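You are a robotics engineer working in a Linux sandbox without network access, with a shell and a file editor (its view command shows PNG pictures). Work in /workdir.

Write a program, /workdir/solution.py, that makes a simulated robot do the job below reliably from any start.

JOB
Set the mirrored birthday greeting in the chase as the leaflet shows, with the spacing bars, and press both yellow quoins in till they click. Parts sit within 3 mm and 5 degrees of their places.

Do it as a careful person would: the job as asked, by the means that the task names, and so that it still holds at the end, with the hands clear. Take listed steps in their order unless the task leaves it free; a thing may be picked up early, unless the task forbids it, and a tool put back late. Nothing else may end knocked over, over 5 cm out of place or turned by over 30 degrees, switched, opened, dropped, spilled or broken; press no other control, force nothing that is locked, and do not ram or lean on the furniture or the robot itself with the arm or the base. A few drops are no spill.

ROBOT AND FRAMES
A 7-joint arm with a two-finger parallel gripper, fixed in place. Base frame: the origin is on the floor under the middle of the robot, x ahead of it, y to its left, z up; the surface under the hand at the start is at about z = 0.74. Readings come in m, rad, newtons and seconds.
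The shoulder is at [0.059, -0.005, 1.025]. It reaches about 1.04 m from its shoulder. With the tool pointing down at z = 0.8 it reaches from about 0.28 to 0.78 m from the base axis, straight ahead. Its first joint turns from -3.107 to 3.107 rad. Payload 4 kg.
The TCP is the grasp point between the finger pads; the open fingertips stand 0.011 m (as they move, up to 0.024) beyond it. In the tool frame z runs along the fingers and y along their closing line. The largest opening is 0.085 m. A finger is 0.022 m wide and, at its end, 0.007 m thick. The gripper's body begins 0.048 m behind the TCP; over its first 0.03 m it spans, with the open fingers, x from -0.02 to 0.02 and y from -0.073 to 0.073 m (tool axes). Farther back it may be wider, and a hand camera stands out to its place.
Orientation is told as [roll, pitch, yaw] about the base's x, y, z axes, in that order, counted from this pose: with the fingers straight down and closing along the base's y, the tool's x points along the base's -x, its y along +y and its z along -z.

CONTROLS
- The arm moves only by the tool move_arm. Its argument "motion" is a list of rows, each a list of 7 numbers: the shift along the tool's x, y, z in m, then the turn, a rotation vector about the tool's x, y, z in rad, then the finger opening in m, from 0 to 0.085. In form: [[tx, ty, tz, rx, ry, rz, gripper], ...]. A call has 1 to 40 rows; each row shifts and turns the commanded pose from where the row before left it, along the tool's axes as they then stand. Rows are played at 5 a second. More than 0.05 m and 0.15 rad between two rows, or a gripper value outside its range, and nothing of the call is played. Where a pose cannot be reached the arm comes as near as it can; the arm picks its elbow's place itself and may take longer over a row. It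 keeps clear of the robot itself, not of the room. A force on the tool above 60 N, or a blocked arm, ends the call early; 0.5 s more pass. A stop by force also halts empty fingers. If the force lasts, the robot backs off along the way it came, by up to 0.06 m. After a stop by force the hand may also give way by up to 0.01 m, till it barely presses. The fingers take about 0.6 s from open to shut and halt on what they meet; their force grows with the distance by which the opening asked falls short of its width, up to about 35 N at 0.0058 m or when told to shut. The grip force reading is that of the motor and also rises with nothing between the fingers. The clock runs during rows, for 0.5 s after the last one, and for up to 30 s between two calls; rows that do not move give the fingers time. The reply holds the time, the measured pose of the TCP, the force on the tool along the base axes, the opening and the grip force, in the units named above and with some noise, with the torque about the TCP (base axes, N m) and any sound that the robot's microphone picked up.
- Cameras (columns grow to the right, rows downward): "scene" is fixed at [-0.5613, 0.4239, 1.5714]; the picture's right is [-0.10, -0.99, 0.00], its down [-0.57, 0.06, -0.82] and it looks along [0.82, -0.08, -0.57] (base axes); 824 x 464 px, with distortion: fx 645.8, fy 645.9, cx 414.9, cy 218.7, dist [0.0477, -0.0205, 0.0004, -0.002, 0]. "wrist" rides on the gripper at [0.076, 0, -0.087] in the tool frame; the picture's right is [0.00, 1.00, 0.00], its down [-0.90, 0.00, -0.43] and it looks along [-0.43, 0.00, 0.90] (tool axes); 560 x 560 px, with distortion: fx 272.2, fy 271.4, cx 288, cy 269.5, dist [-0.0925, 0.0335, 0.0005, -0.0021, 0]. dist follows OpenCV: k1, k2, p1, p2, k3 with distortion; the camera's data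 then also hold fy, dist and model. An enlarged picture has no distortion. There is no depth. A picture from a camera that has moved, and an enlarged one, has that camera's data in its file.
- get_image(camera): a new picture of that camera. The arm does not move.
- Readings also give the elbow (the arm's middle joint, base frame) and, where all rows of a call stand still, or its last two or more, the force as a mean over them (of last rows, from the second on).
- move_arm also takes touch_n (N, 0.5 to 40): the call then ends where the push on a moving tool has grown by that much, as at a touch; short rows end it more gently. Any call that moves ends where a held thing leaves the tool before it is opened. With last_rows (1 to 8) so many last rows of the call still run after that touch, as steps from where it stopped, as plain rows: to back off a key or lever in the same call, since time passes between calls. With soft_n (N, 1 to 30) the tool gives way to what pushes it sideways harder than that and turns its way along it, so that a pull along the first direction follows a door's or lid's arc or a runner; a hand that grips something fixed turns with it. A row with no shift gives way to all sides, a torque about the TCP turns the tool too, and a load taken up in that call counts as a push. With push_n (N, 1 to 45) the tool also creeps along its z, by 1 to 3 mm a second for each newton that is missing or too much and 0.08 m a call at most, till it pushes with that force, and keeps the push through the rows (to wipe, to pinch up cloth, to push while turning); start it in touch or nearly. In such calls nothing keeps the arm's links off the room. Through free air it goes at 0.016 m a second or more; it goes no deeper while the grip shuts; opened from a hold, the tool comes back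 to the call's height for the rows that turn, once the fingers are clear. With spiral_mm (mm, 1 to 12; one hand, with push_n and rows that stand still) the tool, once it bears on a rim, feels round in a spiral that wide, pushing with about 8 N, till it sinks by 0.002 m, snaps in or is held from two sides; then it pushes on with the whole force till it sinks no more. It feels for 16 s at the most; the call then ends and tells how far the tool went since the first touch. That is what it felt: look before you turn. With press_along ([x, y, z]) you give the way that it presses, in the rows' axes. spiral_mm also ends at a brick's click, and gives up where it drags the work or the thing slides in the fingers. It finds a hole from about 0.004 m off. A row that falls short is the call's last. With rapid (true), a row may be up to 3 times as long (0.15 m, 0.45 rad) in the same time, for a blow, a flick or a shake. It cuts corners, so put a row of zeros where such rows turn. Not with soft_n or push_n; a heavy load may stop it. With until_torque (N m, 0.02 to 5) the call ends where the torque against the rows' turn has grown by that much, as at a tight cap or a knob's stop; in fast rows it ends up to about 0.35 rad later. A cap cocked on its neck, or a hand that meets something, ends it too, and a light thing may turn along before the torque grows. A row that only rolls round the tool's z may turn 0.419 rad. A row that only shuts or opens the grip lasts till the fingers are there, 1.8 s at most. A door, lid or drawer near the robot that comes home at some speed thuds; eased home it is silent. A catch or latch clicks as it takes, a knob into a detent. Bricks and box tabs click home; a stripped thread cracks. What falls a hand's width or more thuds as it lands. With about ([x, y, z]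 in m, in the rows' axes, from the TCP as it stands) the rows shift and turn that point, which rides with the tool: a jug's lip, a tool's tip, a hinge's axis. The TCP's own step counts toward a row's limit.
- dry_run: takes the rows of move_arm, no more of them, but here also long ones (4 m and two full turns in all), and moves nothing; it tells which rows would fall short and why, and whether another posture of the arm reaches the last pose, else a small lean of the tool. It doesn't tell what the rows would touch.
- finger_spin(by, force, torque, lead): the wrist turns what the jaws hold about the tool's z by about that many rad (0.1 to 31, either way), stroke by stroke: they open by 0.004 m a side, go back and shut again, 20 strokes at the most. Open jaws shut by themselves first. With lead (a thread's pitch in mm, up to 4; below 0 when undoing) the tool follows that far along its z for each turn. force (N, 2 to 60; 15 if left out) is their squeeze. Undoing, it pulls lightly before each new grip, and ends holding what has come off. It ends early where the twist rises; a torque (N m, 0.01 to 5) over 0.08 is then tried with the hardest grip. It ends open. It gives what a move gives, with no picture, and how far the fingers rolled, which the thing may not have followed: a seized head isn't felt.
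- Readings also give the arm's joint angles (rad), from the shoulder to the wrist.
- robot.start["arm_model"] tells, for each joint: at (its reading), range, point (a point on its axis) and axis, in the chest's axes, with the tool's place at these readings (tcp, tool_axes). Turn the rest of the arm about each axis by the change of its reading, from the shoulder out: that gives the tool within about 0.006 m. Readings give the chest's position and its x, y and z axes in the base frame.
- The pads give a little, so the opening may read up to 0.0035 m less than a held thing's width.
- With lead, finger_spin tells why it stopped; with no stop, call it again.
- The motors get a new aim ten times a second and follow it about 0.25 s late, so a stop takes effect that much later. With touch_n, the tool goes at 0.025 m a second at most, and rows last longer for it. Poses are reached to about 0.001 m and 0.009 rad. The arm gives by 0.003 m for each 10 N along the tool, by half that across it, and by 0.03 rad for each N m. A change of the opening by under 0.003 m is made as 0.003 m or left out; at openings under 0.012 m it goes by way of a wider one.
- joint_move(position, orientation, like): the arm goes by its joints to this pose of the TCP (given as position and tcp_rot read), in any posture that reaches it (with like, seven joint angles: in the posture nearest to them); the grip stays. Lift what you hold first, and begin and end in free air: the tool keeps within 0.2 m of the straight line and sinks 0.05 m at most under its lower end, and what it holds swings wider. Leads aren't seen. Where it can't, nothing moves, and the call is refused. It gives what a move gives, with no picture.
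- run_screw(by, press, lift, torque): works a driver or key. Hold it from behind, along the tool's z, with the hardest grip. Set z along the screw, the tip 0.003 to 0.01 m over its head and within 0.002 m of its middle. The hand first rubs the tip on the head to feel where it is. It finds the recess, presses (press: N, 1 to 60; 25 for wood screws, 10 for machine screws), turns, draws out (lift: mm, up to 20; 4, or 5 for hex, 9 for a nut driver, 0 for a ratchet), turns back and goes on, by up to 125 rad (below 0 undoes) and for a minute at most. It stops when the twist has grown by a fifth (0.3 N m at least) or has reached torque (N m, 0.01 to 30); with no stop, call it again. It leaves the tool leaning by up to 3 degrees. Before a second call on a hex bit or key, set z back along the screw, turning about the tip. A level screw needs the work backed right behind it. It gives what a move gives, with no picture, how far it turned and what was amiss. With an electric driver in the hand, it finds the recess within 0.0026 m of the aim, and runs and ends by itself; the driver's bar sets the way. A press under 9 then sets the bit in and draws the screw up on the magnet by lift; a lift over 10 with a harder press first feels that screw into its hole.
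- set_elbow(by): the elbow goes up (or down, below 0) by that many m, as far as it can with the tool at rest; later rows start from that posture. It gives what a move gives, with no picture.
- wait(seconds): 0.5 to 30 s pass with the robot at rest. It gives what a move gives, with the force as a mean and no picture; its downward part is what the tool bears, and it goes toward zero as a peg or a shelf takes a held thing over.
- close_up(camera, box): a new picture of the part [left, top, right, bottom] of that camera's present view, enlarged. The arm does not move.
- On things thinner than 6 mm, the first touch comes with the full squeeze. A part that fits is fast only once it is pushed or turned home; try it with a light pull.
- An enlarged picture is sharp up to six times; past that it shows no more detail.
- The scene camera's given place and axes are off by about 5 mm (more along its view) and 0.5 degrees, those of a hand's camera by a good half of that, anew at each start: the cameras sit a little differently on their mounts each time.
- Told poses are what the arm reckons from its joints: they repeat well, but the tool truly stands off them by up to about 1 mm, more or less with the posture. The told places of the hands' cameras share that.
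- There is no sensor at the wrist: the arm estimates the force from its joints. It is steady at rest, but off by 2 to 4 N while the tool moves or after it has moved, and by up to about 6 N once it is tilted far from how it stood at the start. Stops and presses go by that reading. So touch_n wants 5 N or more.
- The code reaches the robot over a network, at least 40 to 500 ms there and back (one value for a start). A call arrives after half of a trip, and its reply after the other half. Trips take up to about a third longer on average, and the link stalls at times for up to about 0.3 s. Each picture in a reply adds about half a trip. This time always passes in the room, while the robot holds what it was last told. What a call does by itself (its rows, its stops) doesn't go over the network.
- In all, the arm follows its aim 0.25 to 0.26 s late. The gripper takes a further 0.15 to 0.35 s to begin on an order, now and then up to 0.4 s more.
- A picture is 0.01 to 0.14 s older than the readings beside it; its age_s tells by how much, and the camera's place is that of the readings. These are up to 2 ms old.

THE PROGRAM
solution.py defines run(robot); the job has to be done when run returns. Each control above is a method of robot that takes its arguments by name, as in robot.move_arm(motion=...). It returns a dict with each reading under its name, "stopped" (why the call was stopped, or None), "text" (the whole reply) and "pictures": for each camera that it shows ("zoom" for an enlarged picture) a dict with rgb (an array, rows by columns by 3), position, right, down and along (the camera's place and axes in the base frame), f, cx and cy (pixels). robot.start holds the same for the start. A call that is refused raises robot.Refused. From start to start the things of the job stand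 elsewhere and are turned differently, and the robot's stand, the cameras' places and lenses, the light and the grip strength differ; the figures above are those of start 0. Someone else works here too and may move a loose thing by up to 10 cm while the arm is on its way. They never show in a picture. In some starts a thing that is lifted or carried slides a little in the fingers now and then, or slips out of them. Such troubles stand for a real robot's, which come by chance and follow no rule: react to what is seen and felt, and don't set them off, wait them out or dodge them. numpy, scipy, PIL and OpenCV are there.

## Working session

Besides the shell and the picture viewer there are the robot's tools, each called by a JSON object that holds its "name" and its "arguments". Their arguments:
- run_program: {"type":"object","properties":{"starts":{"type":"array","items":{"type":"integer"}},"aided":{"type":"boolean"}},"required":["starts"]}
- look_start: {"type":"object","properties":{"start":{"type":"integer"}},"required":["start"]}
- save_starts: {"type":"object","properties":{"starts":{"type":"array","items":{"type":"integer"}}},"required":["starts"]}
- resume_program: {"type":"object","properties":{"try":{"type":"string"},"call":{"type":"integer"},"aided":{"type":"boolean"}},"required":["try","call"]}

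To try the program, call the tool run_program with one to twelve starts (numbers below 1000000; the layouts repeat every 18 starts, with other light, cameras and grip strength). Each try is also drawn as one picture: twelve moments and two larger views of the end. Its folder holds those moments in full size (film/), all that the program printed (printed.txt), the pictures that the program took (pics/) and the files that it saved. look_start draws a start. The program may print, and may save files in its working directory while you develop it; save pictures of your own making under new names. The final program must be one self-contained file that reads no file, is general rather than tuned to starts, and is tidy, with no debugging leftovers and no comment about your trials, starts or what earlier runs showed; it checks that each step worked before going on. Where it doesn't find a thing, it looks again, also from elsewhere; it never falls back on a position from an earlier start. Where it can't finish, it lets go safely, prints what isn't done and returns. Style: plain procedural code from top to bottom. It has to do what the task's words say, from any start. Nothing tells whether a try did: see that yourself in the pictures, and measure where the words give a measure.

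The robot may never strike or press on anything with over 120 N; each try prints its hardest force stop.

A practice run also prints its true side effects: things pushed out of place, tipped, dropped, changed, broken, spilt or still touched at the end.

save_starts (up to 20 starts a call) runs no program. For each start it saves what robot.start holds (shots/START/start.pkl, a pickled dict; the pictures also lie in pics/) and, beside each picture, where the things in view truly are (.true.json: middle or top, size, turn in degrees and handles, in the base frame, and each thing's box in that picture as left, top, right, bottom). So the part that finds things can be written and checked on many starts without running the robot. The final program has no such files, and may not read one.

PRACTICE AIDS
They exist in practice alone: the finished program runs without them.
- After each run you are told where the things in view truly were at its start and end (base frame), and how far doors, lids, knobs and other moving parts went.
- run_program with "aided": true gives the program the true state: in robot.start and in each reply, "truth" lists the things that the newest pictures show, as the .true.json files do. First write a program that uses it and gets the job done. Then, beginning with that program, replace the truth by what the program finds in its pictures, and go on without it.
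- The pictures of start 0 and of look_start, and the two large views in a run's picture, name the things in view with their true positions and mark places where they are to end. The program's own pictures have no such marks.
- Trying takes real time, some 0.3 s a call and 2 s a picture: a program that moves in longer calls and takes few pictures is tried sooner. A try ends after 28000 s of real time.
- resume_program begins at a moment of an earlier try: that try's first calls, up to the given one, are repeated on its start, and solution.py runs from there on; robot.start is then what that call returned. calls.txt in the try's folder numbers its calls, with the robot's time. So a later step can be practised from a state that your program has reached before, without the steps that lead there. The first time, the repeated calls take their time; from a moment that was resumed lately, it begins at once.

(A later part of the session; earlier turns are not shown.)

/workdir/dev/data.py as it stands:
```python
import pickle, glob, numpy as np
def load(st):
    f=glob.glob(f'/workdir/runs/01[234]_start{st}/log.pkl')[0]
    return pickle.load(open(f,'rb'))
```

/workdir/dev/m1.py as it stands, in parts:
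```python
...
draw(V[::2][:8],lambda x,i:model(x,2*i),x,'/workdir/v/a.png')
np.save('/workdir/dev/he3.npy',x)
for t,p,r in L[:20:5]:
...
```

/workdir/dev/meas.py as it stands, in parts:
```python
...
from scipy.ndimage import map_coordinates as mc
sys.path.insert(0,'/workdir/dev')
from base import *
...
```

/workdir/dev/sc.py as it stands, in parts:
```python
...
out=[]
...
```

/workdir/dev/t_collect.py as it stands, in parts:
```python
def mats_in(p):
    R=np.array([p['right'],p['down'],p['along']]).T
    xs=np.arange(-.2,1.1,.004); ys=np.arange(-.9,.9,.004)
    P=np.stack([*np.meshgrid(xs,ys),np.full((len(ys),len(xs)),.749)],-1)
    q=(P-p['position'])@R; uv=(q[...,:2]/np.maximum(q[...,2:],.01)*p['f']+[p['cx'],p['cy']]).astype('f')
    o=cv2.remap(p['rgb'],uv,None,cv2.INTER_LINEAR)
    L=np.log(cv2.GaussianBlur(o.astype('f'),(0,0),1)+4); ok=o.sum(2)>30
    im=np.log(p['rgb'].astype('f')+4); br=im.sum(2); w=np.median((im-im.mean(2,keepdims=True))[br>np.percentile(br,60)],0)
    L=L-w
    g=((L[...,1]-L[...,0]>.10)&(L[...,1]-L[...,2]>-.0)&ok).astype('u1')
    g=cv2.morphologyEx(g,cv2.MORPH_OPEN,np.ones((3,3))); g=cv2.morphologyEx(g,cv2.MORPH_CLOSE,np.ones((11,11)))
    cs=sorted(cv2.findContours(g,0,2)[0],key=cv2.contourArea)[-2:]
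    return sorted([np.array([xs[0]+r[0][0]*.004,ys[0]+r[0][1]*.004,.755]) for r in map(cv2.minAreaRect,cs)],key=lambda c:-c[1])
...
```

View /workdir/v/a.png

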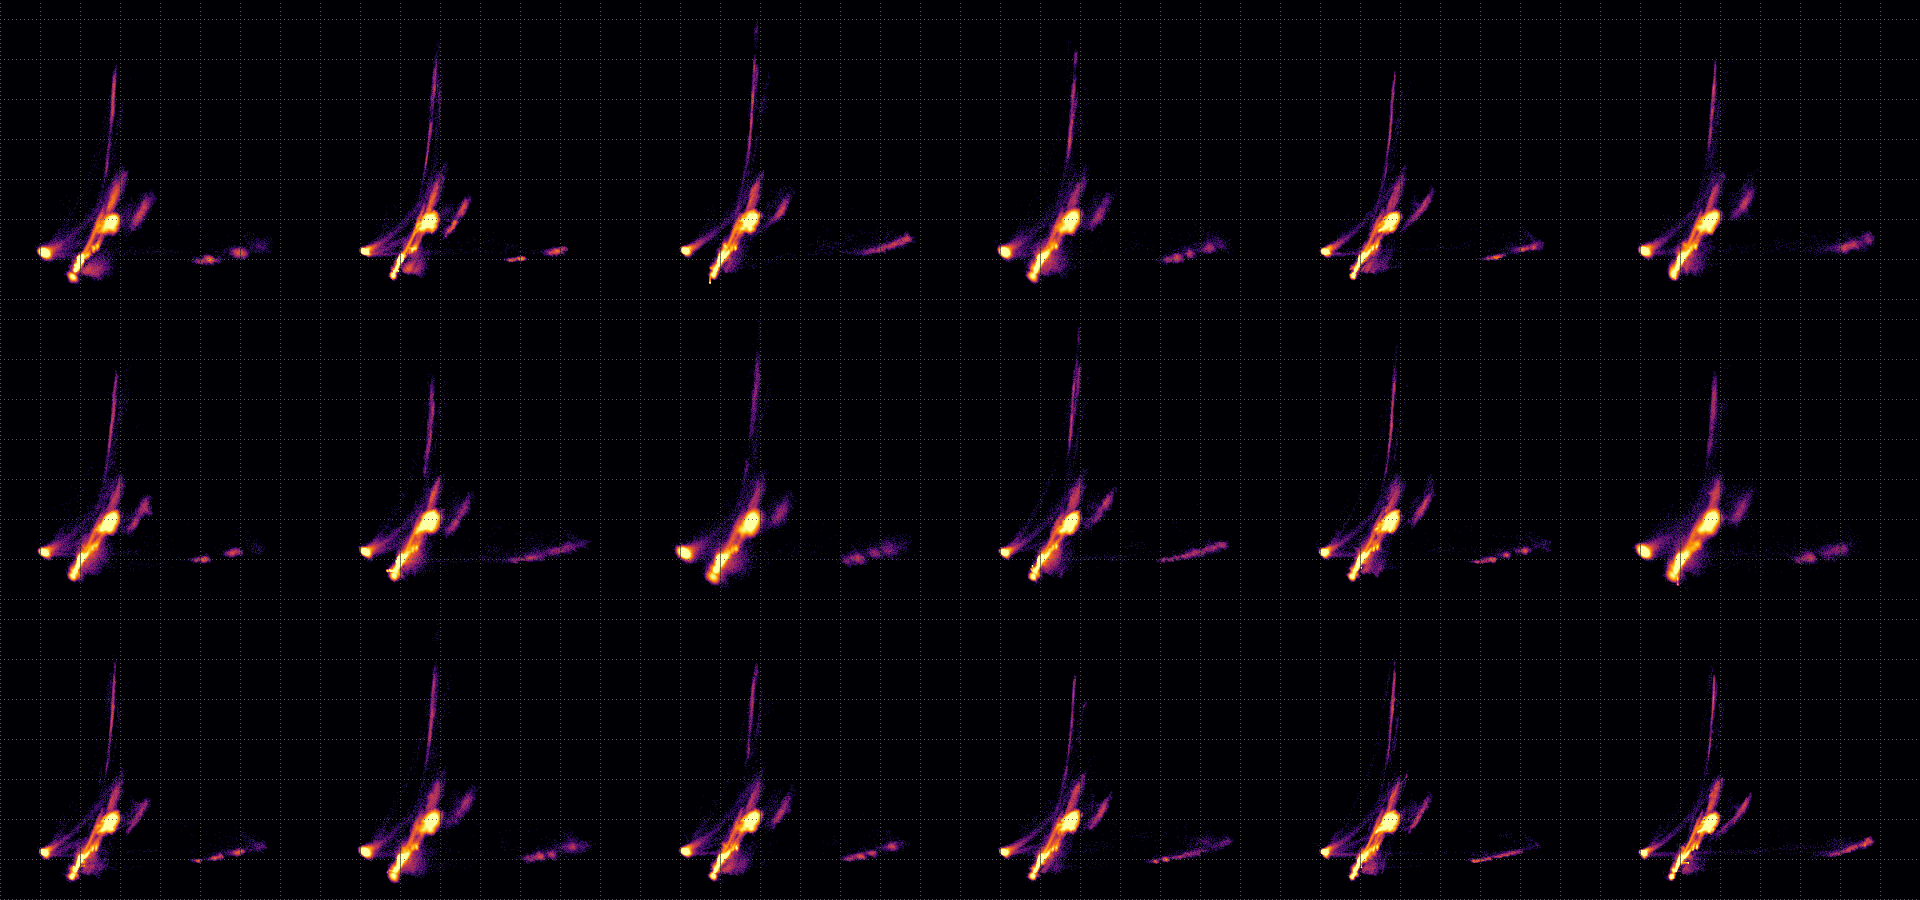

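```bash
cd /workdir/dev && cat > p0_head.py <<'EOF'
"""Sets the mirrored greeting "HAPPY BIRTHDAY" in the printer's chase and locks it with the quoins.

Lengths are in metres unless marked MM.  A pose is (R, p): axes as columns and a position, in the base
frame.  A box is (R, centre, half sizes).  The frame of the chase has its origin in the middle of the
chase, z up and the yellow marks on the -y wall; every part has those same axes when it is in place.
"""
import cv2
import numpy as np
from scipy.spatial.transform import Rotation

MM = 0.001
X, Y, UP = LEVEL = np.eye(3)
S = {}  # what is known about the robot and the table


# ---------------------------------------------------------------- geometry

def turn(vector):
    return cv2.Rodrigues(np.asarray(vector, float))[0]


def turn_vector(R):
    return Rotation.from_matrix(R).as_rotvec()


def about_z(angle):
    return turn(angle * UP)


def norm(v):
    return np.linalg.norm(v, axis=-1)


def unit(v):
    return v / np.maximum(norm(v), 1e-12)[..., None]


def wrap(angle):
    return (angle + np.pi) % (2 * np.pi) - np.pi


def ramp(value, zero, one):
    return np.clip((value - zero) / (one - zero), 0, 1)


def turn_between(a, b):
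    axis = np.cross(a, b)
    return turn(unit(axis) * np.arctan2(norm(axis), a @ b))


def joined(outer, inner):
    return outer[0] @ inner[0], outer[1] + outer[0] @ inner[1]


def inverse(pose):
    return pose[0].T, -pose[1] @ pose[0]


def shifted(pose, shift):
    return pose[0], pose[1] + shift


def box_between(pose, low, high):
    low, high = np.minimum(low, high), np.maximum(low, high)
    return pose[0], pose[1] + pose[0] @ (low + high) / 2, (high - low) / 2


def stacked(boxes):
    return [np.array(column) for column in zip(*boxes)]


def gaps(boxes, others):
    """Table of the distances between two lists of boxes, by separating axes; below 0 they overlap."""
    (A, a, half_a), (B, b, half_b) = stacked(boxes), stacked(others)
    between = b[None] - a[:, None]
    table = np.maximum(
        (abs(between @ A) - half_a[:, None]).max(-1) - norm(half_b)[None],
        (abs(between.swapaxes(0, 1) @ B) - half_b[:, None]).max(-1).T - norm(half_a)[:, None])
    i, j = np.nonzero(table < 0.03)
    rows_a, rows_b = A[i].swapaxes(1, 2), B[j].swapaxes(1, 2)
    crossed = np.cross(rows_a[:, :, None], rows_b[:, None]).reshape(-1, 9, 3)
    axes = np.concatenate([rows_a, rows_b, unit(crossed + 1e-6 * rows_a[:, :1])], axis=1)
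    table[i, j] = (abs(axes @ between[i, j, :, None]) - abs(axes @ A[i]) @ half_a[i, :, None]
                   - abs(axes @ B[j]) @ half_b[j, :, None]).max((1, 2), initial=-1.0)
    return table


def hidden(points, eye, boxes):
    """Which points lie behind one of the boxes, seen from the eye."""
    R, centre, half = stacked(boxes)
    start = (eye - centre)[:, None] @ R
    rays = (points - eye) @ R + 1e-12
    a, b = (-half[:, None] - start) / rays, (half[:, None] - start) / rays
    enter, leave = np.minimum(a, b).max(-1), np.maximum(a, b).min(-1)
    return ((enter < leave) & (leave > 0) & (enter < 1 - MM / norm(points - eye))).any(0)


# ---------------------------------------------------------------- the kit, as the leaflet shows it

def bowl(x, top, bottom, depth):
    t = np.linspace(0, np.pi, 9)
    return list(zip(x - depth * np.sin(t), (top + bottom + (top - bottom) * np.cos(t)) / 2))


def counter(stem, x, top, bottom, depth):
    return [(stem, top), *bowl(x, top, bottom, depth), (stem, bottom)]


def both_halves(half):
    return half + [(-x, y) for x, y in half[::-1]]


def oblong(x0, x1, y0, y1):
    return [(x0, y0), (x1, y0), (x1, y1), (x0, y1)]


# Width of the block, outline of the raised letter and its holes, in mm.
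TYPE = {
    "*": (30, both_halves([(0, 12.8), (3.4, 3.7), (13.1, 3.3), (5.5, -2.8), (8.1, -12.2), (0, -6.8)])),
    "H": (24, both_halves([(5.2, 3), (5.2, 15), (10.25, 15), (10.25, -15), (5.2, -15), (5.2, -2)])),
    "A": (27, both_halves([(3, 15), (11.75, -15), (7, -15), (4.6, -7.4)]), both_halves([(0, 9.8), (3.4, -2.7)])),
    "Y": (26, both_halves([(0, 2.4), (6.1, 15), (11.25, 15), (2.5, -2.6), (2.5, -15)])),
    "T": (20, both_halves([(8.25, 15), (8.25, 10.2), (2.05, 10.2), (2.05, -15)])),
    "I": (12, oblong(-3.25, 3.25, -15, 15)),
    "D": (25, counter(10.75, 1.2, 15, -15, 11.9), counter(5.9, 1.2, 10.2, -10.2, 6.6)),
    "P": (21, [(8.75, -15), *counter(8.75, -0.8, 15, -4.4, 8)[:-1], (4.3, -4.4), (4.3, -15)],
          counter(4.3, -0.8, 10.1, 0.4, 3.5)),
    "R": (23, [(9.75, -15), *counter(9.75, -0.8, 15, -3.8, 7.7)[:8], (-3.9, -2.8), (-9.75, -15), (-4.8, -15),
               (0.3, -3.8), (5.4, -3.8), (5.4, -15)], counter(5.4, -0.8, 10.1, 1, 3.3)),
    "B": (22, [*counter(9.25, -1.2, 15, -1.2, 6.9)[:8], (-4.8, 0.8), *counter(9.25, -1.5, 2.2, -15, 7.75)[3:]],
          counter(4.8, -0.6, 10.4, 2.7, 3.2), counter(4.8, -1.2, -1.7, -10.4, 3.7)),
}
ROWS = ("*HAPPY*", "BIRTHDAY")
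INSIDE = np.array([98.5, 57.6]) * MM  # half the opening of the chase
FLOOR = 6 * MM                        # its floor, over the table
MAT = 9 * MM                          # top of the mats, over the table
RIM, CREASE, MARK = 0, 1, 2           # edges: against the background, within one colour, round a marking
QUARTER_TURNS = [np.round(R) for R in Rotation.create_group("O").as_matrix()]


def edge_points(a, b, spacing):
    count = int(np.clip(round(norm(b - a) / spacing), 1, 14))
    return a + (np.arange(count)[:, None] + 0.7) / (count + 0.4) * (b - a)


def make_shape(size, colour, marks=(), holes=(), lines=(), relief=0.0, either_way=False):
    """A box of one colour with markings on its top, and points along all of its edges."""
    half, edges, drawn = np.array(size) * MM / 2, [], []
    for along in range(3):
        i, j = (along + 1) % 3, (along + 2) % 3
        for a, b in ((a, b) for a in (LEVEL[i], -LEVEL[i]) for b in (LEVEL[j], -LEVEL[j])):
            ends = (a + b - LEVEL[along]) * half, (a + b + LEVEL[along]) * half
            edges += [(p, LEVEL[along], [2 * half[j] * a, 2 * half[i] * b], a + b, RIM)
                      for p in edge_points(*ends, 3 * MM)]
    for polygons, sort, sense in ((marks, MARK, 1), (holes, MARK, -1), (lines, CREASE, 1)):
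        for polygon in polygons:
            corners = np.c_[np.array(polygon) * MM, np.full(len(polygon), half[2])]
            following = np.roll(corners, -1, axis=0)
            inward = sense * np.sign(np.cross(corners, following)[:, 2].sum())
            drawn.append(corners[:, :2])
            for a, b in zip(corners, following):
                if norm(b - a) > MM:
                    edges += [(p, unit(b - a), [UP, UP], inward * np.cross(UP, unit(b - a)), sort)
                              for p in edge_points(a, b, 3 * MM)]
    same = [R for R in QUARTER_TURNS if np.allclose(abs(R) @ half, half)
            and (not marks or R[2, 2] > 0 and (either_way or R[0, 0] > 0))]
    shape = dict(zip(("points", "along", "faces", "away", "sort"), stacked(edges)))
    return dict(shape, half=half, colour=colour, drawn=drawn, relief=relief * MM, same=same)


SHAPES = {letter: make_shape((width, 36, 20), "wood", [outer], holes, relief=3, either_way=letter == "I")
          for letter, (width, outer, *holes) in TYPE.items()}
SHAPES["brown bar"] = make_shape((179, 12, 14), "brown")
SHAPES["red bar"] = make_shape((16, 84, 14), "red")
SHAPES["silver bar"] = make_shape((195, 14, 14), "grey")
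SHAPES["quoin"] = make_shape((48, 16, 17), "yellow", [oblong(-19, 19, -1.1, 1.1)], either_way=True)
SHAPES["chase"] = make_shape((225, 143.2, 20), "grey", [oblong(20, 72, -68.1, -61.1), oblong(-72, -20, -68.1, -61.1)],
                             lines=[oblong(-98.5, 98.5, -57.6, 57.6)], relief=0.8)
KIT = [*"".join(ROWS), "brown bar", "red bar", "silver bar", "quoin", "quoin"]


def body(kind, pose, raised=True):
    half = SHAPES[kind]["half"]
    return box_between(pose, -half, half + raised * SHAPES[kind]["relief"] * UP)


def chase_boxes(pose):
    half = SHAPES["chase"]["half"]
    boxes = [box_between(pose, -half, [*half[:2], FLOOR - half[2]])]
    for side in (-1, 1):
        boxes.append(box_between(pose, [side * INSIDE[0], -half[1], -half[2]], half * [side, 1, 1]))
        boxes.append(box_between(pose, [-half[0], side * INSIDE[1], -half[2]], half * [1, side, 1]))
    return boxes


# ---------------------------------------------------------------- the hand

DOWN = np.diag([-1.0, 1.0, -1.0])  # tool axes at roll = pitch = yaw = 0
CAMERA_AT = np.array([0.076, 0.0, -0.087])
OPEN = 0.085
PAD = 7 * MM


def fingertip(opening):
    """How far the fingertips stand beyond the TCP."""
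    return np.sqrt(0.0575 ** 2 - (opening / 2 - 0.0057) ** 2) - 0.033


def finger_boxes(pose, opening):
    """The two pads first, then the brackets and links behind them."""
    tip, inner = fingertip(opening), opening / 2
    pieces = ((0.011, 0.0, PAD, 0.0, 0.038), (0.011, PAD, 0.012, 0.012, 0.02), (0.013, PAD, 0.02, 0.02, 0.04),
              (0.02, 0.0, 0.03, 0.04, 0.07))
    return [box_between(pose, [-wide, side * (inner + y0), tip - z1], [wide, side * (inner + y1), tip - z0])
            for wide, y0, y1, z0, z1 in pieces for side in (-1, 1)]


def hand_boxes(pose, opening):
    return finger_boxes(pose, opening) + [
        box_between(pose, [-0.02, -0.073, -0.078], [0.02, 0.073, -0.048]),
        box_between(pose, [-0.042, -0.062, -0.13], [0.042, 0.062, -0.078]),
        box_between(pose, [-0.047, -0.047, -0.35], [0.047, 0.047, -0.13]),
        box_between(pose, [0.04, -0.048, -0.13], [0.102, 0.048, -0.076])]
EOF
cat > p2_vision.py <<'EOF'


# ---------------------------------------------------------------- pictures

STEPS = np.linspace(-1, 1, 21)
GAMMA = 1.0


def view_of(picture, hand=()):
    """A picture with its camera, and the boxes of the fingers that stand in it."""
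    u, _, v = np.linalg.svd(np.array([picture[key] for key in ("right", "down", "along")]).T)
    told = u @ v, np.array(picture["position"], float)
    image = cv2.GaussianBlur(picture["rgb"].astype(np.float32), (0, 0), 0.7)
    return {"image": image, "told": told, "pose": joined(told, S["mount"]), "hand": list(hand),
            "f": picture["f"], "centre": np.array([picture["cx"], picture["cy"]])}


def project(view, points):
    R, eye = view["pose"]
    q = (points - eye) @ R
    return q[..., :2] / np.maximum(q[..., 2:], 1e-3) * view["f"] + view["centre"]


def framed(view, pixels):
    return ((pixels > 1) & (pixels < np.array(view["image"].shape[1::-1]) - 2)).all(-1)


def sample(image, pixels):
    return cv2.remap(image, pixels.astype(np.float32), None, cv2.INTER_LINEAR, borderMode=cv2.BORDER_REPLICATE)


def tint(rgb):
    logs = np.log(rgb + 4)
    return logs[..., :2] - logs[..., 1:]


def table_tint(view):
    """The colour cast of a picture: that of its bright, nearly grey surfaces."""
    light, tints = view["image"].mean(-1), tint(view["image"])
    return np.median(tints[(light > np.percentile(light, 55)) & (abs(tints).max(-1) < 0.2)], axis=0)


def likeness(rgb, colour):
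    """How much pixels look like one of the colours of the kit, from 0 to 1, whatever their brightness."""
    tints = tint(rgb) - S["white"].astype(np.float32)
    red, yellow = tints[..., 0], tints[..., 1]
    redder_than_wood = red - 0.05 - 0.35 * yellow
    if colour == "wood":
        return ramp(yellow, 0.07, 0.2) * ramp(yellow, 0.65, 0.52) * ramp(abs(redder_than_wood), 0.16, 0.08)
    if colour == "yellow":
        return ramp(yellow, 0.3, 0.55) * ramp(redder_than_wood, 0.0, -0.06)
    if colour == "red":
        return ramp(red - yellow, 0.2, 0.42)
    if colour == "brown":
        return ramp(redder_than_wood, 0.04, 0.11) * ramp(yellow, 0.03, 0.11) * ramp(red - yellow, 0.35, 0.22)
    if colour == "green":
        return ramp(red, -0.07, -0.13) * ramp(yellow, -0.08, -0.02)
    return ramp(abs(red), 0.14, 0.07) * ramp(abs(yellow + 0.03), 0.18, 0.1)


def outline(shape, pose, view, boxes):
    """The edge points that a view shows, the way across each edge away from the shape's colour, and their sorts."""
    R, centre = pose
    eye = view["pose"][1]
    rays = unit((eye - centre) @ R - shape["points"])
    widths = (shape["faces"] @ rays[:, :, None])[..., 0]
    across = unit(np.cross(shape["along"], rays))
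    across *= np.sign((across * shape["away"]).sum(-1))[:, None]
    on_box = shape["sort"] == RIM
    crease = on_box & (widths.min(-1) > max(MM, 3 * norm(eye - centre) / view["f"]))
    shown = np.where(on_box, crease | (widths[:, 0] * widths[:, 1] < 0), widths[:, 0] > 0.3)
    raised = (shape["sort"] == MARK) & ((rays * shape["away"]).sum(-1) > 0)
    points = (shape["points"] + shape["relief"] * raised[:, None] * UP) @ R.T + centre
    shown &= framed(view, project(view, points))
    boxes = boxes + view["hand"]
    if boxes and shown.any():
        shown[shown] = ~hidden(points[shown], eye, boxes)
    return points[shown], across[shown] @ R.T, np.where(crease, CREASE, shape["sort"])[shown]


def find_edges(shape, pose, view, radius, boxes):
    """Searches across the expected edges.  Gives for each point the offset of the best edge and how well it suits."""
    points, across, sort = outline(shape, pose, view, boxes)
    if len(points) < 4:
        return None
    pixel = norm(view["pose"][1] - pose[1]) / view["f"]
    step = max(radius / 7, 0.5 * pixel)
    middle = project(view, points)
    ends = project(view, points + 10 * step * across) - middle
    rgb = sample(view["image"], middle[:, None] + STEPS[:, None] * ends[:, None])
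    slope = norm(rgb[:, 3:-1] - rgb[:, 1:-3]) / (rgb.mean((1, 2))[:, None] + 20)
    own = likeness(rgb, shape["colour"])
    own = np.pad(own, ((0, 0), (2, 2)), mode="edge")
    inside, outside = own[:, :-8], own[:, 8:]
    sort_ = sort[:, None]
    suits = inside * np.where(sort_ == MARK, 1 - outside, np.where(sort_ == CREASE, 0.5 * outside, 1 - 0.6 * outside))
    offsets = np.arange(-8, 9) * step
    best = np.argmax((slope * (0.1 + suits) * np.exp(-0.5 * (offsets / radius) ** 2))[:, 1:-1], axis=1) + 1
    rows = np.arange(len(best))
    for _ in range(2):
        best = np.clip(best + np.argmax(slope[rows[:, None], best[:, None] + [-1, 0, 1]], axis=1) - 1, 1, 15)
    a, b, c = (slope[rows, best + k] for k in (-1, 0, 1))
    offset = offsets[best] + step * np.clip(0.5 * (a - c) / np.minimum(a - 2 * b + c, -1e-6), -1, 1)
    colour = np.where(sort == MARK, suits[rows, best], inside[rows, best])
    return points, across, offset, ramp(b, 0.02, 0.12) * (0.1 + 0.9 * colour), sort


def edge_equations(shape, pose, view, radius, boxes):
    """Weighted equations for a shift and turn of the shape that would bring its edges onto those seen."""
    found = find_edges(shape, pose, view, radius, boxes)
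    if found is None:
        return np.zeros((0, 6)), np.zeros(0)
    points, across, offset, merit, sort = found
    weight = np.sqrt(merit * np.where(sort == CREASE, 0.4, 1) / (1 + (3 * offset / radius) ** 2)) / radius
    return np.c_[across, np.cross(points - pose[1], across)] * weight[:, None], offset * weight


def stiffness(spread, axes=LEVEL):
    return np.kron(np.eye(2), axes.T) / np.array(spread)[:, None]


FREE = stiffness([0.02, 0.02, 0.02, 1, 1, 1])
LYING = stiffness([0.02, 0.02, 1e-5, 1e-4, 1e-4, 1])
WIDE, NEAR, FINE = (4, 4, 3, 3, 2, 2, 1.4, 1, 1), (2.5, 2, 1.4, 1, 0.7, 0.7), (1, 0.7, 0.7)


def fit(kind, pose, views, radii, held_by=FREE, boxes=()):
    """Moves a pose until the edges of the shape lie on those in the views; held_by ties it to where it began."""
    (R, centre), boxes = pose, list(boxes)
    for radius in radii:
        rows = [edge_equations(SHAPES[kind], (R, centre), view, radius * MM, boxes) for view in views]
        back = np.r_[pose[1] - centre, turn_vector(pose[0] @ R.T)]
        A = np.vstack([row[0] for row in rows] + [held_by, 2 * FREE])
        b = np.concatenate([row[1] for row in rows] + [held_by @ back, np.zeros(6)])
        change = np.linalg.solve(A.T @ A, A.T @ b)
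        R, centre = turn(change[3:]) @ R, centre + change[:3]
    return R, centre


def match(kind, pose, views, boxes=()):
    """The share of the outline and of the markings that the views bear out."""
    found = [find_edges(SHAPES[kind], pose, view, MM, list(boxes)) for view in views]
    found = [edges for edges in found if edges]
    if not found:
        return 0.0
    _, across, offset, merit, sort = (np.concatenate(column) for column in zip(*found))
    borne = merit * np.exp(-0.5 * (offset / (0.6 * MM)) ** 2)
    weight = np.where(sort == CREASE, 0.3, 1) * (0.15 + 0.85 * abs(across @ pose[0][:, np.argmax(SHAPES[kind]["half"])]))
    return float(borne @ weight / (weight.sum() + 2))
EOF
cat > off.py <<'EOF'
import sys,time,json
sys.path.insert(0,'/workdir/dev')
from data import load
import os
for f in ('p0_head.py','p2_vision.py','p3_search.py'):
    if os.path.exists('/workdir/dev/'+f): exec(open('/workdir/dev/'+f).read())
np.set_printoptions(suppress=True,precision=2,linewidth=170)
def views_of(st):
    L=load(st); S['mount']=(LEVEL,np.zeros(3)); V={}
    for t,p,r,_ in L[1:]:
        pose=(Rotation.from_euler('xyz',r['tcp_rot']).as_matrix()@DOWN,np.array(r['position']))
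        V.setdefault(t,[]).append(view_of(p,finger_boxes(pose,r['width'])))
    S['white']=table_tint(V['A'][0]); S['table']=0.74
    return V,L[0][3]
def draw(view,things,scale=1.0,text=True):
    im=cv2.resize(np.uint8(view['image'][...,::-1]),None,fx=scale,fy=scale,interpolation=cv2.INTER_CUBIC)
    for kind,pose,*q in things:
        P,_,s=outline(SHAPES[kind],pose,view,[])
        for u,k in zip((project(view,P)+.5)*scale-.5,s): cv2.circle(im,(int(u[0]*16),int(u[1]*16)),11,[(255,0,255),(255,255,0),(0,255,0)][k],-1,cv2.LINE_AA,4)
        u=project(view,pose[1])*scale
        if text and len(P): cv2.putText(im,kind[:3]+(' %.2f'%q[0] if q else ''),(int(u[0])-20,int(u[1])-22),0,.45,(0,0,255),1,cv2.LINE_AA)
    return im
def sheet(ims,cols,name='/workdir/v/a.png'):
    ims=list(ims)
    while len(ims)%cols: ims.append(ims[0]*0)
    cv2.imwrite(name,np.vstack([np.hstack(ims[i:i+cols]) for i in range(0,len(ims),cols)]))
def truth_kind(t):
    n=t['name'].split()
    return '*' if n[0]=='star' else n[1].upper() if n[0]=='letter' else 'chase' if n[1]=='chase' else 'quoin' if n[1]=='quoin' else n[0]+' bar'
EOF
cat > t1.py <<'EOF'
exec(open('/workdir/dev/off.py').read())
V,T=views_of(21)
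things=[]
t0=time.time()
for t in T:
    k=truth_kind(t); c=np.array(t['centre'])-[0,0,.0015*(k!='chase')]; pose=(about_z(np.radians(t['yaw']+5*(k!='chase'))),c+[.002,-.001,.003*(k!='chase')])
    views=V['C'] if k=='chase' else V['A']+V['B']
    p=fit(k,pose,views,WIDE); q=match(k,p,views); things.append((k,p,q))
    print(k,round(q,2),(p[1]-c)*1e3,np.degrees(turn_vector(p[0]@about_z(-np.radians(t['yaw'])))),t['tilt'])
print(time.time()-t0)
sheet([draw(V['A'][0],things,1.7),draw(V['C'][0],things,1.7)],2)
EOF
python3 t1.py
```

```text
chase 0.46 [ 0.5  -0.76  1.06] [0.09 0.35 0.29] 0
* 0.24 [-2.98 -0.12  0.05] [-3.79  0.87  0.91] 0
H 0.38 [-1.11 -1.44  0.63] [ 1.92 -1.89  1.22] 0
A 0.46 [-1.69 -1.22  2.47] [ 3.54  0.07 -0.72] 0
P 0.46 [-1.68 -2.57  1.7 ] [-0.68 -0.34  0.43] 0
P 0.39 [-0.63  0.99  1.4 ] [ 0.12 -0.43  0.54] 0
Y 0.3 [-1.38 -1.82  0.37] [-0.05 -1.94  0.29] 0
* 0.32 [-2.77 -1.49  1.34] [-7.61 14.74  4.79] 18
B 0.47 [ 0.55 -1.39 -4.63] [-0.51 -0.28  0.19] 0
I 0.48 [-2.4  -2.8   3.77] [-0.36  0.06  0.08] 0
R 0.52 [-1.3   1.59  0.92] [0.35 0.54 1.26] 0
T 0.43 [-0.35 -2.75  2.88] [-1.18 -7.29 -0.99] 0
H 0.39 [-1.02  1.21 -4.42] [ 1.12 -0.5   0.38] 0
D 0.44 [-2.39 -0.35  1.19] [-5.87  4.23  1.83] 0
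A 0.37 [-1.01 -1.55  4.15] [-0.67 -8.51 -0.61] 0
Y 0.46 [-0.58 -0.57 -0.93] [ 0.9  -2.9   2.02] 0
0.5224025249481201
```

View /workdir/v/a.png

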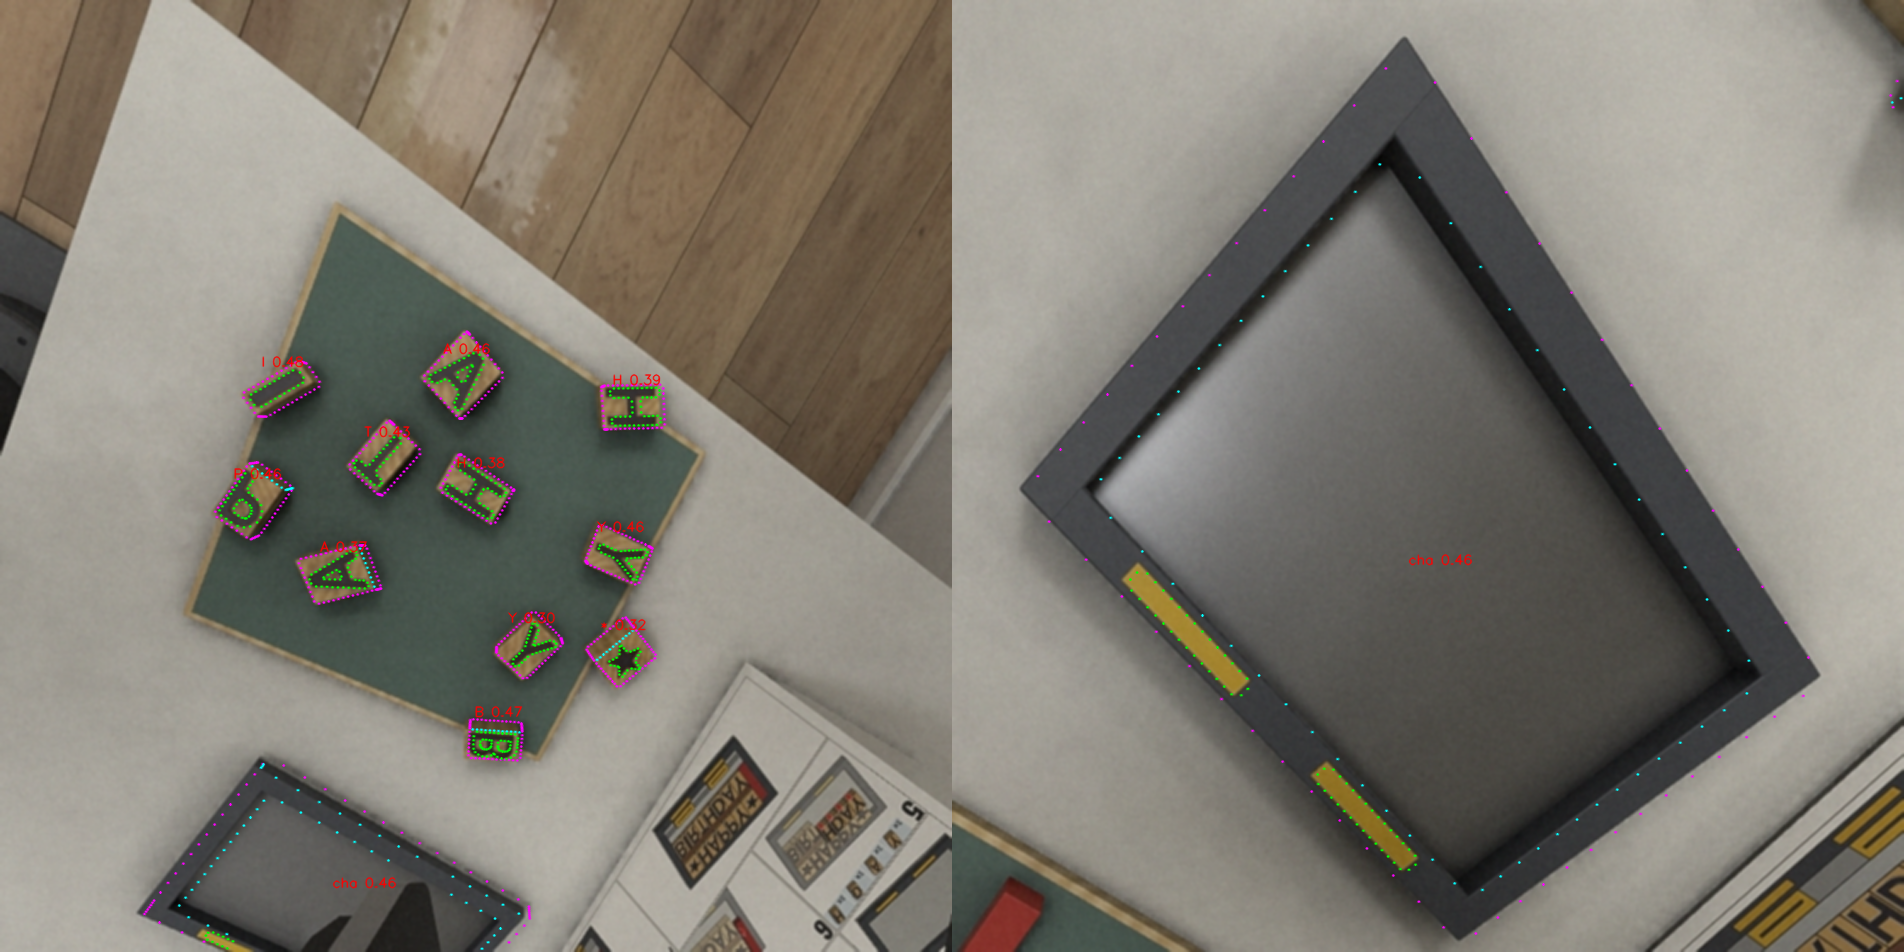

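```bash
cd /workdir/dev && python3 - <<'EOF'
s=open('p2_vision.py').read()
s=s.replace("GAMMA = 1.0\n","")
a=s.index("def match(")
s=s[:a]+'''def calibrate(pose, views, radii, held_by):
    """Fits the chase and the mounting of the hand's camera together."""
    (R, centre), mount = pose, S["mount"]
    for radius in radii:
        A = [np.c_[held_by, np.zeros((6, 6))], np.c_[np.zeros((6, 6)), stiffness([0.004] * 3 + [0.01] * 3)]]
        b = [held_by @ np.r_[pose[1] - centre, turn_vector(pose[0] @ R.T)],
             -A[1][:, 6:] @ np.r_[mount[1], turn_vector(mount[0])]]
        for view in views:
            rows, wanted = edge_equations(SHAPES["chase"], (R, centre), view, radius * MM, [])
            axes, eye = view["pose"]
            about_eye = rows[:, 3:] + np.cross(centre - eye, rows[:, :3])
            A.append(np.c_[rows, -rows[:, :3] @ axes, -about_eye @ axes])
            b.append(wanted)
        change = np.linalg.lstsq(np.vstack(A), np.concatenate(b), rcond=None)[0]
        R, centre = turn(change[3:6]) @ R, centre + change[:3]
        S["mount"] = mount = joined(mount, (turn(change[9:]), change[6:9]))
        for view in views:
            view["pose"] = joined(view["told"], mount)
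    return R, centre


def match(kind, pose, views, boxes=()):
    """The share of the outline and of the markings that the views bear out; the ends of a bar count most."""
    shape, borne, total = SHAPES[kind], 0.0, 2.0
    lengthwise = pose[0][:, np.argmax(shape["half"])]
    for view in views:
        play = 0.3 * MM + 0.001 * norm(view["pose"][1] - pose[1])
        found = find_edges(shape, pose, view, 1.5 * play, list(boxes))
        if found:
            _, across, offset, merit, sort = found
            weight = np.where(sort == CREASE, 0.3, 1) * (1 + abs(across @ lengthwise) * ("bar" in kind))
            borne += weight @ (merit * np.exp(-0.5 * (offset / play) ** 2))
            total += weight.sum()
    return borne / total
'''
open('p2_vision.py','w').write(s)
EOF
cat > p3_search.py <<'EOF'


# ---------------------------------------------------------------- searching pictures for things

CELL = 1.5 * MM


def plan_of(views, middle, span, height, value, cell=CELL):
    """The mean over the views of a value of their pixels, laid on a level plane; also its corner and coverage."""
    ticks = np.arange(-span / 2, span / 2, cell)
    points = np.stack([*np.meshgrid(middle[0] + ticks, middle[1] + ticks), np.full((len(ticks),) * 2, height)], -1)
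    total, count = np.zeros((2, len(ticks), len(ticks)), np.float32)
    for view in views:
        pixels = project(view, points)
        blur = 0.4 * cell * view["f"] / norm(view["pose"][1] - [*middle[:2], height])
        seen = framed(view, pixels) & (sample(uncovered(view), pixels) > 0)
        total += seen * value(sample(cv2.GaussianBlur(view["image"], (0, 0), blur), pixels))
        count += seen
    return total / np.maximum(count, 1), points[0, 0], count


def uncovered(view):
    mask = np.ones(view["image"].shape[:2], np.uint8)
    signs = np.array(np.meshgrid(*[(-1, 1)] * 3)).reshape(3, -1).T
    for R, centre, half in view["hand"]:
        corners = np.clip(project(view, centre + signs * (half + MM) @ R.T), -3000, 3000)
        cv2.fillConvexPoly(mask, cv2.convexHull(np.int32(corners)), 0)
    return mask


def edginess(rgb):
    light = np.log(rgb + 10)
    return ramp(norm(np.hypot(*np.gradient(light, axis=(0, 1)))), 0.02, 0.2)


def template(kind, R):
    """Weights that answer to the top of a shape, turned by R, in a plan of its colour (of edges, if it is grey)."""
    shape = SHAPES[kind]
    flat = np.argsort(abs(R[2]))[:2]
    a, b = (R[:2, axis] * shape["half"][axis] for axis in flat)
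    reach = np.ceil((abs(a) + abs(b)) / CELL).astype(int) + 4

    def mask(polygons, width=0):
        canvas = np.zeros(2 * reach[::-1] + 1, np.uint8)
        corners = [np.int32((np.array(polygon) / CELL + reach) * 16) for polygon in polygons]
        if width:
            return cv2.polylines(canvas, corners, True, 1, width, shift=4).astype(np.float32)
        return cv2.fillPoly(canvas, corners, 1, shift=4).astype(np.float32)

    def shrunk(length):
        return [[u * (a - length * unit(a)) + v * (b - length * unit(b)) for u, v in oblong(-1, 1, -1, 1)]]

    drawn = [polygon @ R[:2, :2].T for polygon in shape["drawn"]] if R[2, 2] > 0.5 else []
    if shape["colour"] == "grey":
        layers = [(mask(shrunk(0) + drawn, 1), 1.2), (mask(shrunk(4 * MM) + shrunk(-5 * MM), 1), -1.2)]
    elif drawn and shape["relief"]:
        letter = cv2.GaussianBlur(mask(drawn), (3, 3), 0) ** 3
        layers = [(mask(shrunk(CELL / 2)) * (1 - mask(drawn)), 1.2), (letter, -1.0), (mask(shrunk(-4 * MM), 2), -0.3)]
    else:
        layers = [(mask(shrunk(CELL)), 1.0), (mask(shrunk(-4 * MM), 2), -0.8)]
    return sum(layer * weight / layer.sum() for layer, weight in layers)


def resting_turns(kind, upright):
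    """One orientation for each different face that may lie on top: the proper ones, or all others."""
    same, faces = SHAPES[kind]["same"], []
    for R in QUARTER_TURNS:
        if not any(np.allclose(R[2], other[2] @ twin) for other in faces for twin in same):
            faces.append(R)
    return [R for R in faces if is_upright(kind, R) == upright]


def is_upright(kind, R):
    return max(R[2] @ twin[:, 2] for twin in SHAPES[kind]["same"]) > 0.72


def guesses(kind, R, plans, count):
    """The likeliest poses of a shape with a given face on top; plans are keyed by the height of that top."""
    half = SHAPES[kind]["half"]
    lettered = kind in TYPE and kind != "I" and R[2, 2] > 0.5
    steps = int(np.ceil(np.pi * norm((abs(R) @ half)[:2]) / (4.5 * MM)))
    turns = [about_z(k * np.pi / steps) @ R for k in range(steps * (1 + lettered))]
    found = []
    for Q in turns:
        weights = template(kind, Q)
        for plan, corner in plans:
            answer = cv2.filter2D(plan, -1, weights, borderType=cv2.BORDER_CONSTANT)
            peaks = (answer > 0.3) & (answer == cv2.dilate(answer, np.ones((9, 9))))
            found += [(answer[row, column], Q, corner + [column * CELL, row * CELL, -abs(R[2]) @ half])
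                      for row, column in zip(*np.nonzero(peaks))]
    kept = []
    for value, Q, centre in sorted(found, key=lambda guess: -guess[0]):
        if len(kept) < count and not any(norm(centre[:2] - other[1][:2]) < 0.008 + 0.3 * half.max()
                                         and np.trace(Q.T @ other[0]) > 2.7 for other in kept):
            kept.append((Q, centre))
    if lettered:
        return kept
    twins = [LEVEL] if any(np.allclose(about_z(np.pi) @ R, R @ twin) for twin in SHAPES[kind]["same"]) else [LEVEL, about_z(np.pi)]
    return [(twin @ Q, centre) for Q, centre in kept for twin in twins]


def candidates(kinds, views, middle, span, upright, levels, boxes):
    """Fitted poses, with how well they match, for the kinds of things within a square."""
    found, plans = [], {}
    for kind in sorted(set(kinds)):
        colour = SHAPES[kind]["colour"]
        value = edginess if colour == "grey" else lambda rgb: likeness(rgb, colour)
        for R in resting_turns(kind, upright):
            tops = [round(level + 2 * abs(R[2]) @ SHAPES[kind]["half"], 3) for level in levels]
            for top in tops:
                if (colour, top) not in plans:
                    plans[colour, top] = plan_of(views, middle, span, top, value)[:2]
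            for pose in guesses(kind, R, [plans[colour, top] for top in tops], 3 + 2 * kinds.count(kind)):
                pose = fit(kind, pose, views, WIDE, boxes=near(boxes, pose[1], 0.15))
                found.append({"kind": kind, "pose": pose, "match": match(kind, pose, views, near(boxes, pose[1], 0.15))})
    return sorted(found, key=lambda thing: -thing["match"])


def near(boxes, point, distance):
    return [box for box in boxes if norm(np.maximum(abs((point - box[1]) @ box[0]) - box[2], 0)) < distance]


def find_mats(views, middle, span):
    cell = 3 * MM
    plan, corner, _ = plan_of(views, middle, span, S["table"] + MAT, lambda rgb: likeness(rgb, "green"), cell)
    green = cv2.morphologyEx(np.uint8(plan > 0.45), cv2.MORPH_OPEN, np.ones((3, 3)))
    green = cv2.morphologyEx(green, cv2.MORPH_CLOSE, np.ones((15, 15)))
    mats = []
    for contour in sorted(cv2.findContours(green, cv2.RETR_EXTERNAL, cv2.CHAIN_APPROX_SIMPLE)[0], key=cv2.contourArea)[::-1]:
        centre, size, angle = cv2.minAreaRect(contour)
        if cv2.contourArea(contour) * cell ** 2 > 0.008 and max(size) * cell < 0.33:
            mats.append((about_z(np.radians(angle)), corner + [*np.multiply(centre, cell), -MAT / 2],
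                         np.array([*np.multiply(size, cell / 2) + 5 * MM, MAT / 2])))
    return mats[:2]
EOF
cat > t2.py <<'EOF'
exec(open('/workdir/dev/off.py').read())
import pickle
out={}
for st in range(18,36):
    V,T=views_of(st); t0=time.time()
    mats=find_mats(V['M'],[.45,.1],1.5); mid=(mats[0][1]+mats[1][1])/2
    c=candidates(['chase'],V['M'],mid,.5,True,[.74],[])
    t1=time.time()
    pose=calibrate(c[0]['pose'],V['C']+V['M'][1:2],(6,5,4,3,2,1.4,1,1,.7,.7),stiffness([.02,.02,.002,.003,.003,1]))
    print(st,[round(x['match'],2) for x in c[:3]],(pose[1]-T[0]['centre'])*1e3,np.degrees(turn_vector(pose[0]@about_z(-np.radians(T[0]['yaw'])))),S['mount'][1]*1e3,turn_vector(S['mount'][0])*1e3,np.array([match('chase',pose,[v]) for v in V['C']]),round(t1-t0,1),round(time.time()-t1,1))
    out[st]=(S['mount'],pose,mats)
pickle.dump(out,open('cal.pkl','wb'))
EOF
python3 t2.py
```

```text
18 [np.float64(0.76), np.float64(0.38), np.float64(0.22)] [0.13 0.33 0.57] [-0.61 -0.22  0.47] [ 0.77 -2.25  2.57] [ 1.17 -0.77  1.46] [0.89 0.79 0.91 0.91 0.87 0.89] 0.7 0.1
19 [np.float64(0.8), np.float64(0.4)] [-0.83  0.71 -2.99] [-0.3  -0.18 -0.05] [-1.25 -2.04 -3.29] [-13.15   0.63   0.6 ] [0.93 0.85 0.85 0.81 0.89] 0.6 0.1
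20 [np.float64(0.68), np.float64(0.34), np.float64(0.21)] [-0.75 -0.69 -0.13] [ 0.17  0.07 -0.12] [ 1.47 -1.34  2.18] [-3.92  0.94  1.1 ] [0.88 0.8  0.75 0.76 0.91 0.93] 0.7 0.1
21 [np.float64(0.79), np.float64(0.39), np.float64(0.24)] [-0.36 -0.56 -0.19] [0.7  0.65 0.43] [-0.9  -0.39  2.03] [-0.86  7.55  0.62] [0.89 0.82 0.89 0.86 0.91 0.92] 0.6 0.1
22 [np.float64(0.77), np.float64(0.38), np.float64(0.2)] [ 0.86 -0.34 -0.51] [-0.3  -0.31  0.2 ] [ 1.94 -0.15 -2.4 ] [-2.46 -1.24 -4.43] [0.94 0.83 0.92 0.92 0.87 0.9 ] 0.6 0.1
23 [np.float64(0.8), np.float64(0.38), np.float64(0.23)] [1.13 0.21 0.  ] [-0.07 -0.26 -0.41] [2.1  0.78 2.59] [-6.57 -3.54  0.76] [0.88 0.9  0.88 0.87 0.81 0.87] 0.8 0.1
24 [np.float64(0.81), np.float64(0.42)] [ 0.03 -0.17 -2.6 ] [-0.06 -0.29  0.56] [ 1.33 -3.62 -3.19] [-11.14   0.14   3.49] [0.93 0.85 0.87 0.83 0.83] 0.6 0.1
25 [np.float64(0.58), np.float64(0.3)] [-0.07 -0.99 -2.66] [-0.27  0.07  0.01] [ 1.12 -3.1  -1.39] [-7.26 -1.07 -4.83] [0.84 0.85 0.79 0.9  0.8 ] 0.6 0.1
26 [np.float64(0.77), np.float64(0.4)] [-5.19  4.5  -0.56] [ 0.12 -0.07 -0.04] [-3.13 -1.55 -0.78] [1.5  4.92 3.05] [0.52 0.52 0.9  0.91 0.08 0.15] 0.6 0.1
27 [np.float64(0.72), np.float64(0.38), np.float64(0.14)] [-0.05  0.18  0.57] [ 0.12 -0.25 -0.54] [ 1.36 -2.39  1.11] [-0.74  0.12  5.63] [0.87 0.93 0.86 0.8  0.9  0.83] 0.7 0.1
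28 [np.float64(0.8), np.float64(0.4), np.float64(0.18)] [ 0.56 -1.04  3.57] [ 0.1  -0.36  0.2 ] [-2.8   1.55  1.92] [-0.47 -0.8   0.59] [0.91 0.9  0.87 0.9  0.88] 0.7 0.1
29 [np.float64(0.71), np.float64(0.36)] [-0.47 -0.49 -0.52] [ 0.08  0.14 -0.25] [ 0.81 -0.32  1.57] [-4.34  2.71 -1.1 ] [0.83 0.9  0.88 0.86 0.91 0.84] 0.6 0.1
30 [np.float64(0.75), np.float64(0.34)] [-0.59  0.67 -2.85] [-0.1  -0.22  0.16] [ 1.96 -2.52 -1.63] [-3.89  2.92  2.56] [0.93 0.86 0.9  0.89 0.84 0.92] 0.6 0.1
31 [np.float64(0.7), np.float64(0.36)] [ 0.48 -0.07 -0.43] [0.04 0.08 0.22] [-0.21  0.04  2.82] [-1.97 -0.93  3.2 ] [0.9  0.92 0.84 0.87 0.87 0.86] 0.6 0.1
32 [np.float64(0.78), np.float64(0.39), np.float64(0.21)] [0.2  1.09 1.8 ] [-0.01 -0.22 -0.51] [-0.29 -1.54  3.65] [ 0.56 -1.48  2.45] [0.94 0.94 0.85 0.93 0.9  0.94] 0.7 0.1
33 [np.float64(0.66), np.float64(0.35)] [-0.03  0.82  0.25] [-0.19  0.09  0.36] [2.03 1.93 1.24] [4.84 3.85 4.86] [0.8  0.78 0.92 0.87 0.81] 0.6 0.1
34 [np.float64(0.81), np.float64(0.41), np.float64(0.23)] [0.26 0.11 1.09] [-0.14 -0.03  0.36] [0.13 3.19 2.44] [ 4.5  -2.59  0.05] [0.93 0.84 0.9  0.81 0.86 0.94] 0.7 0.1
35 [np.float64(0.72), np.float64(0.32), np.float64(0.15)] [ 0.43 -0.96 -0.07] [ 0.09  0.39 -0.19] [-2.21 -2.74  0.51] [-1.94  9.46 -1.07] [0.82 0.91 0.87 0.86 0.94 0.85] 0.7 0.1
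```

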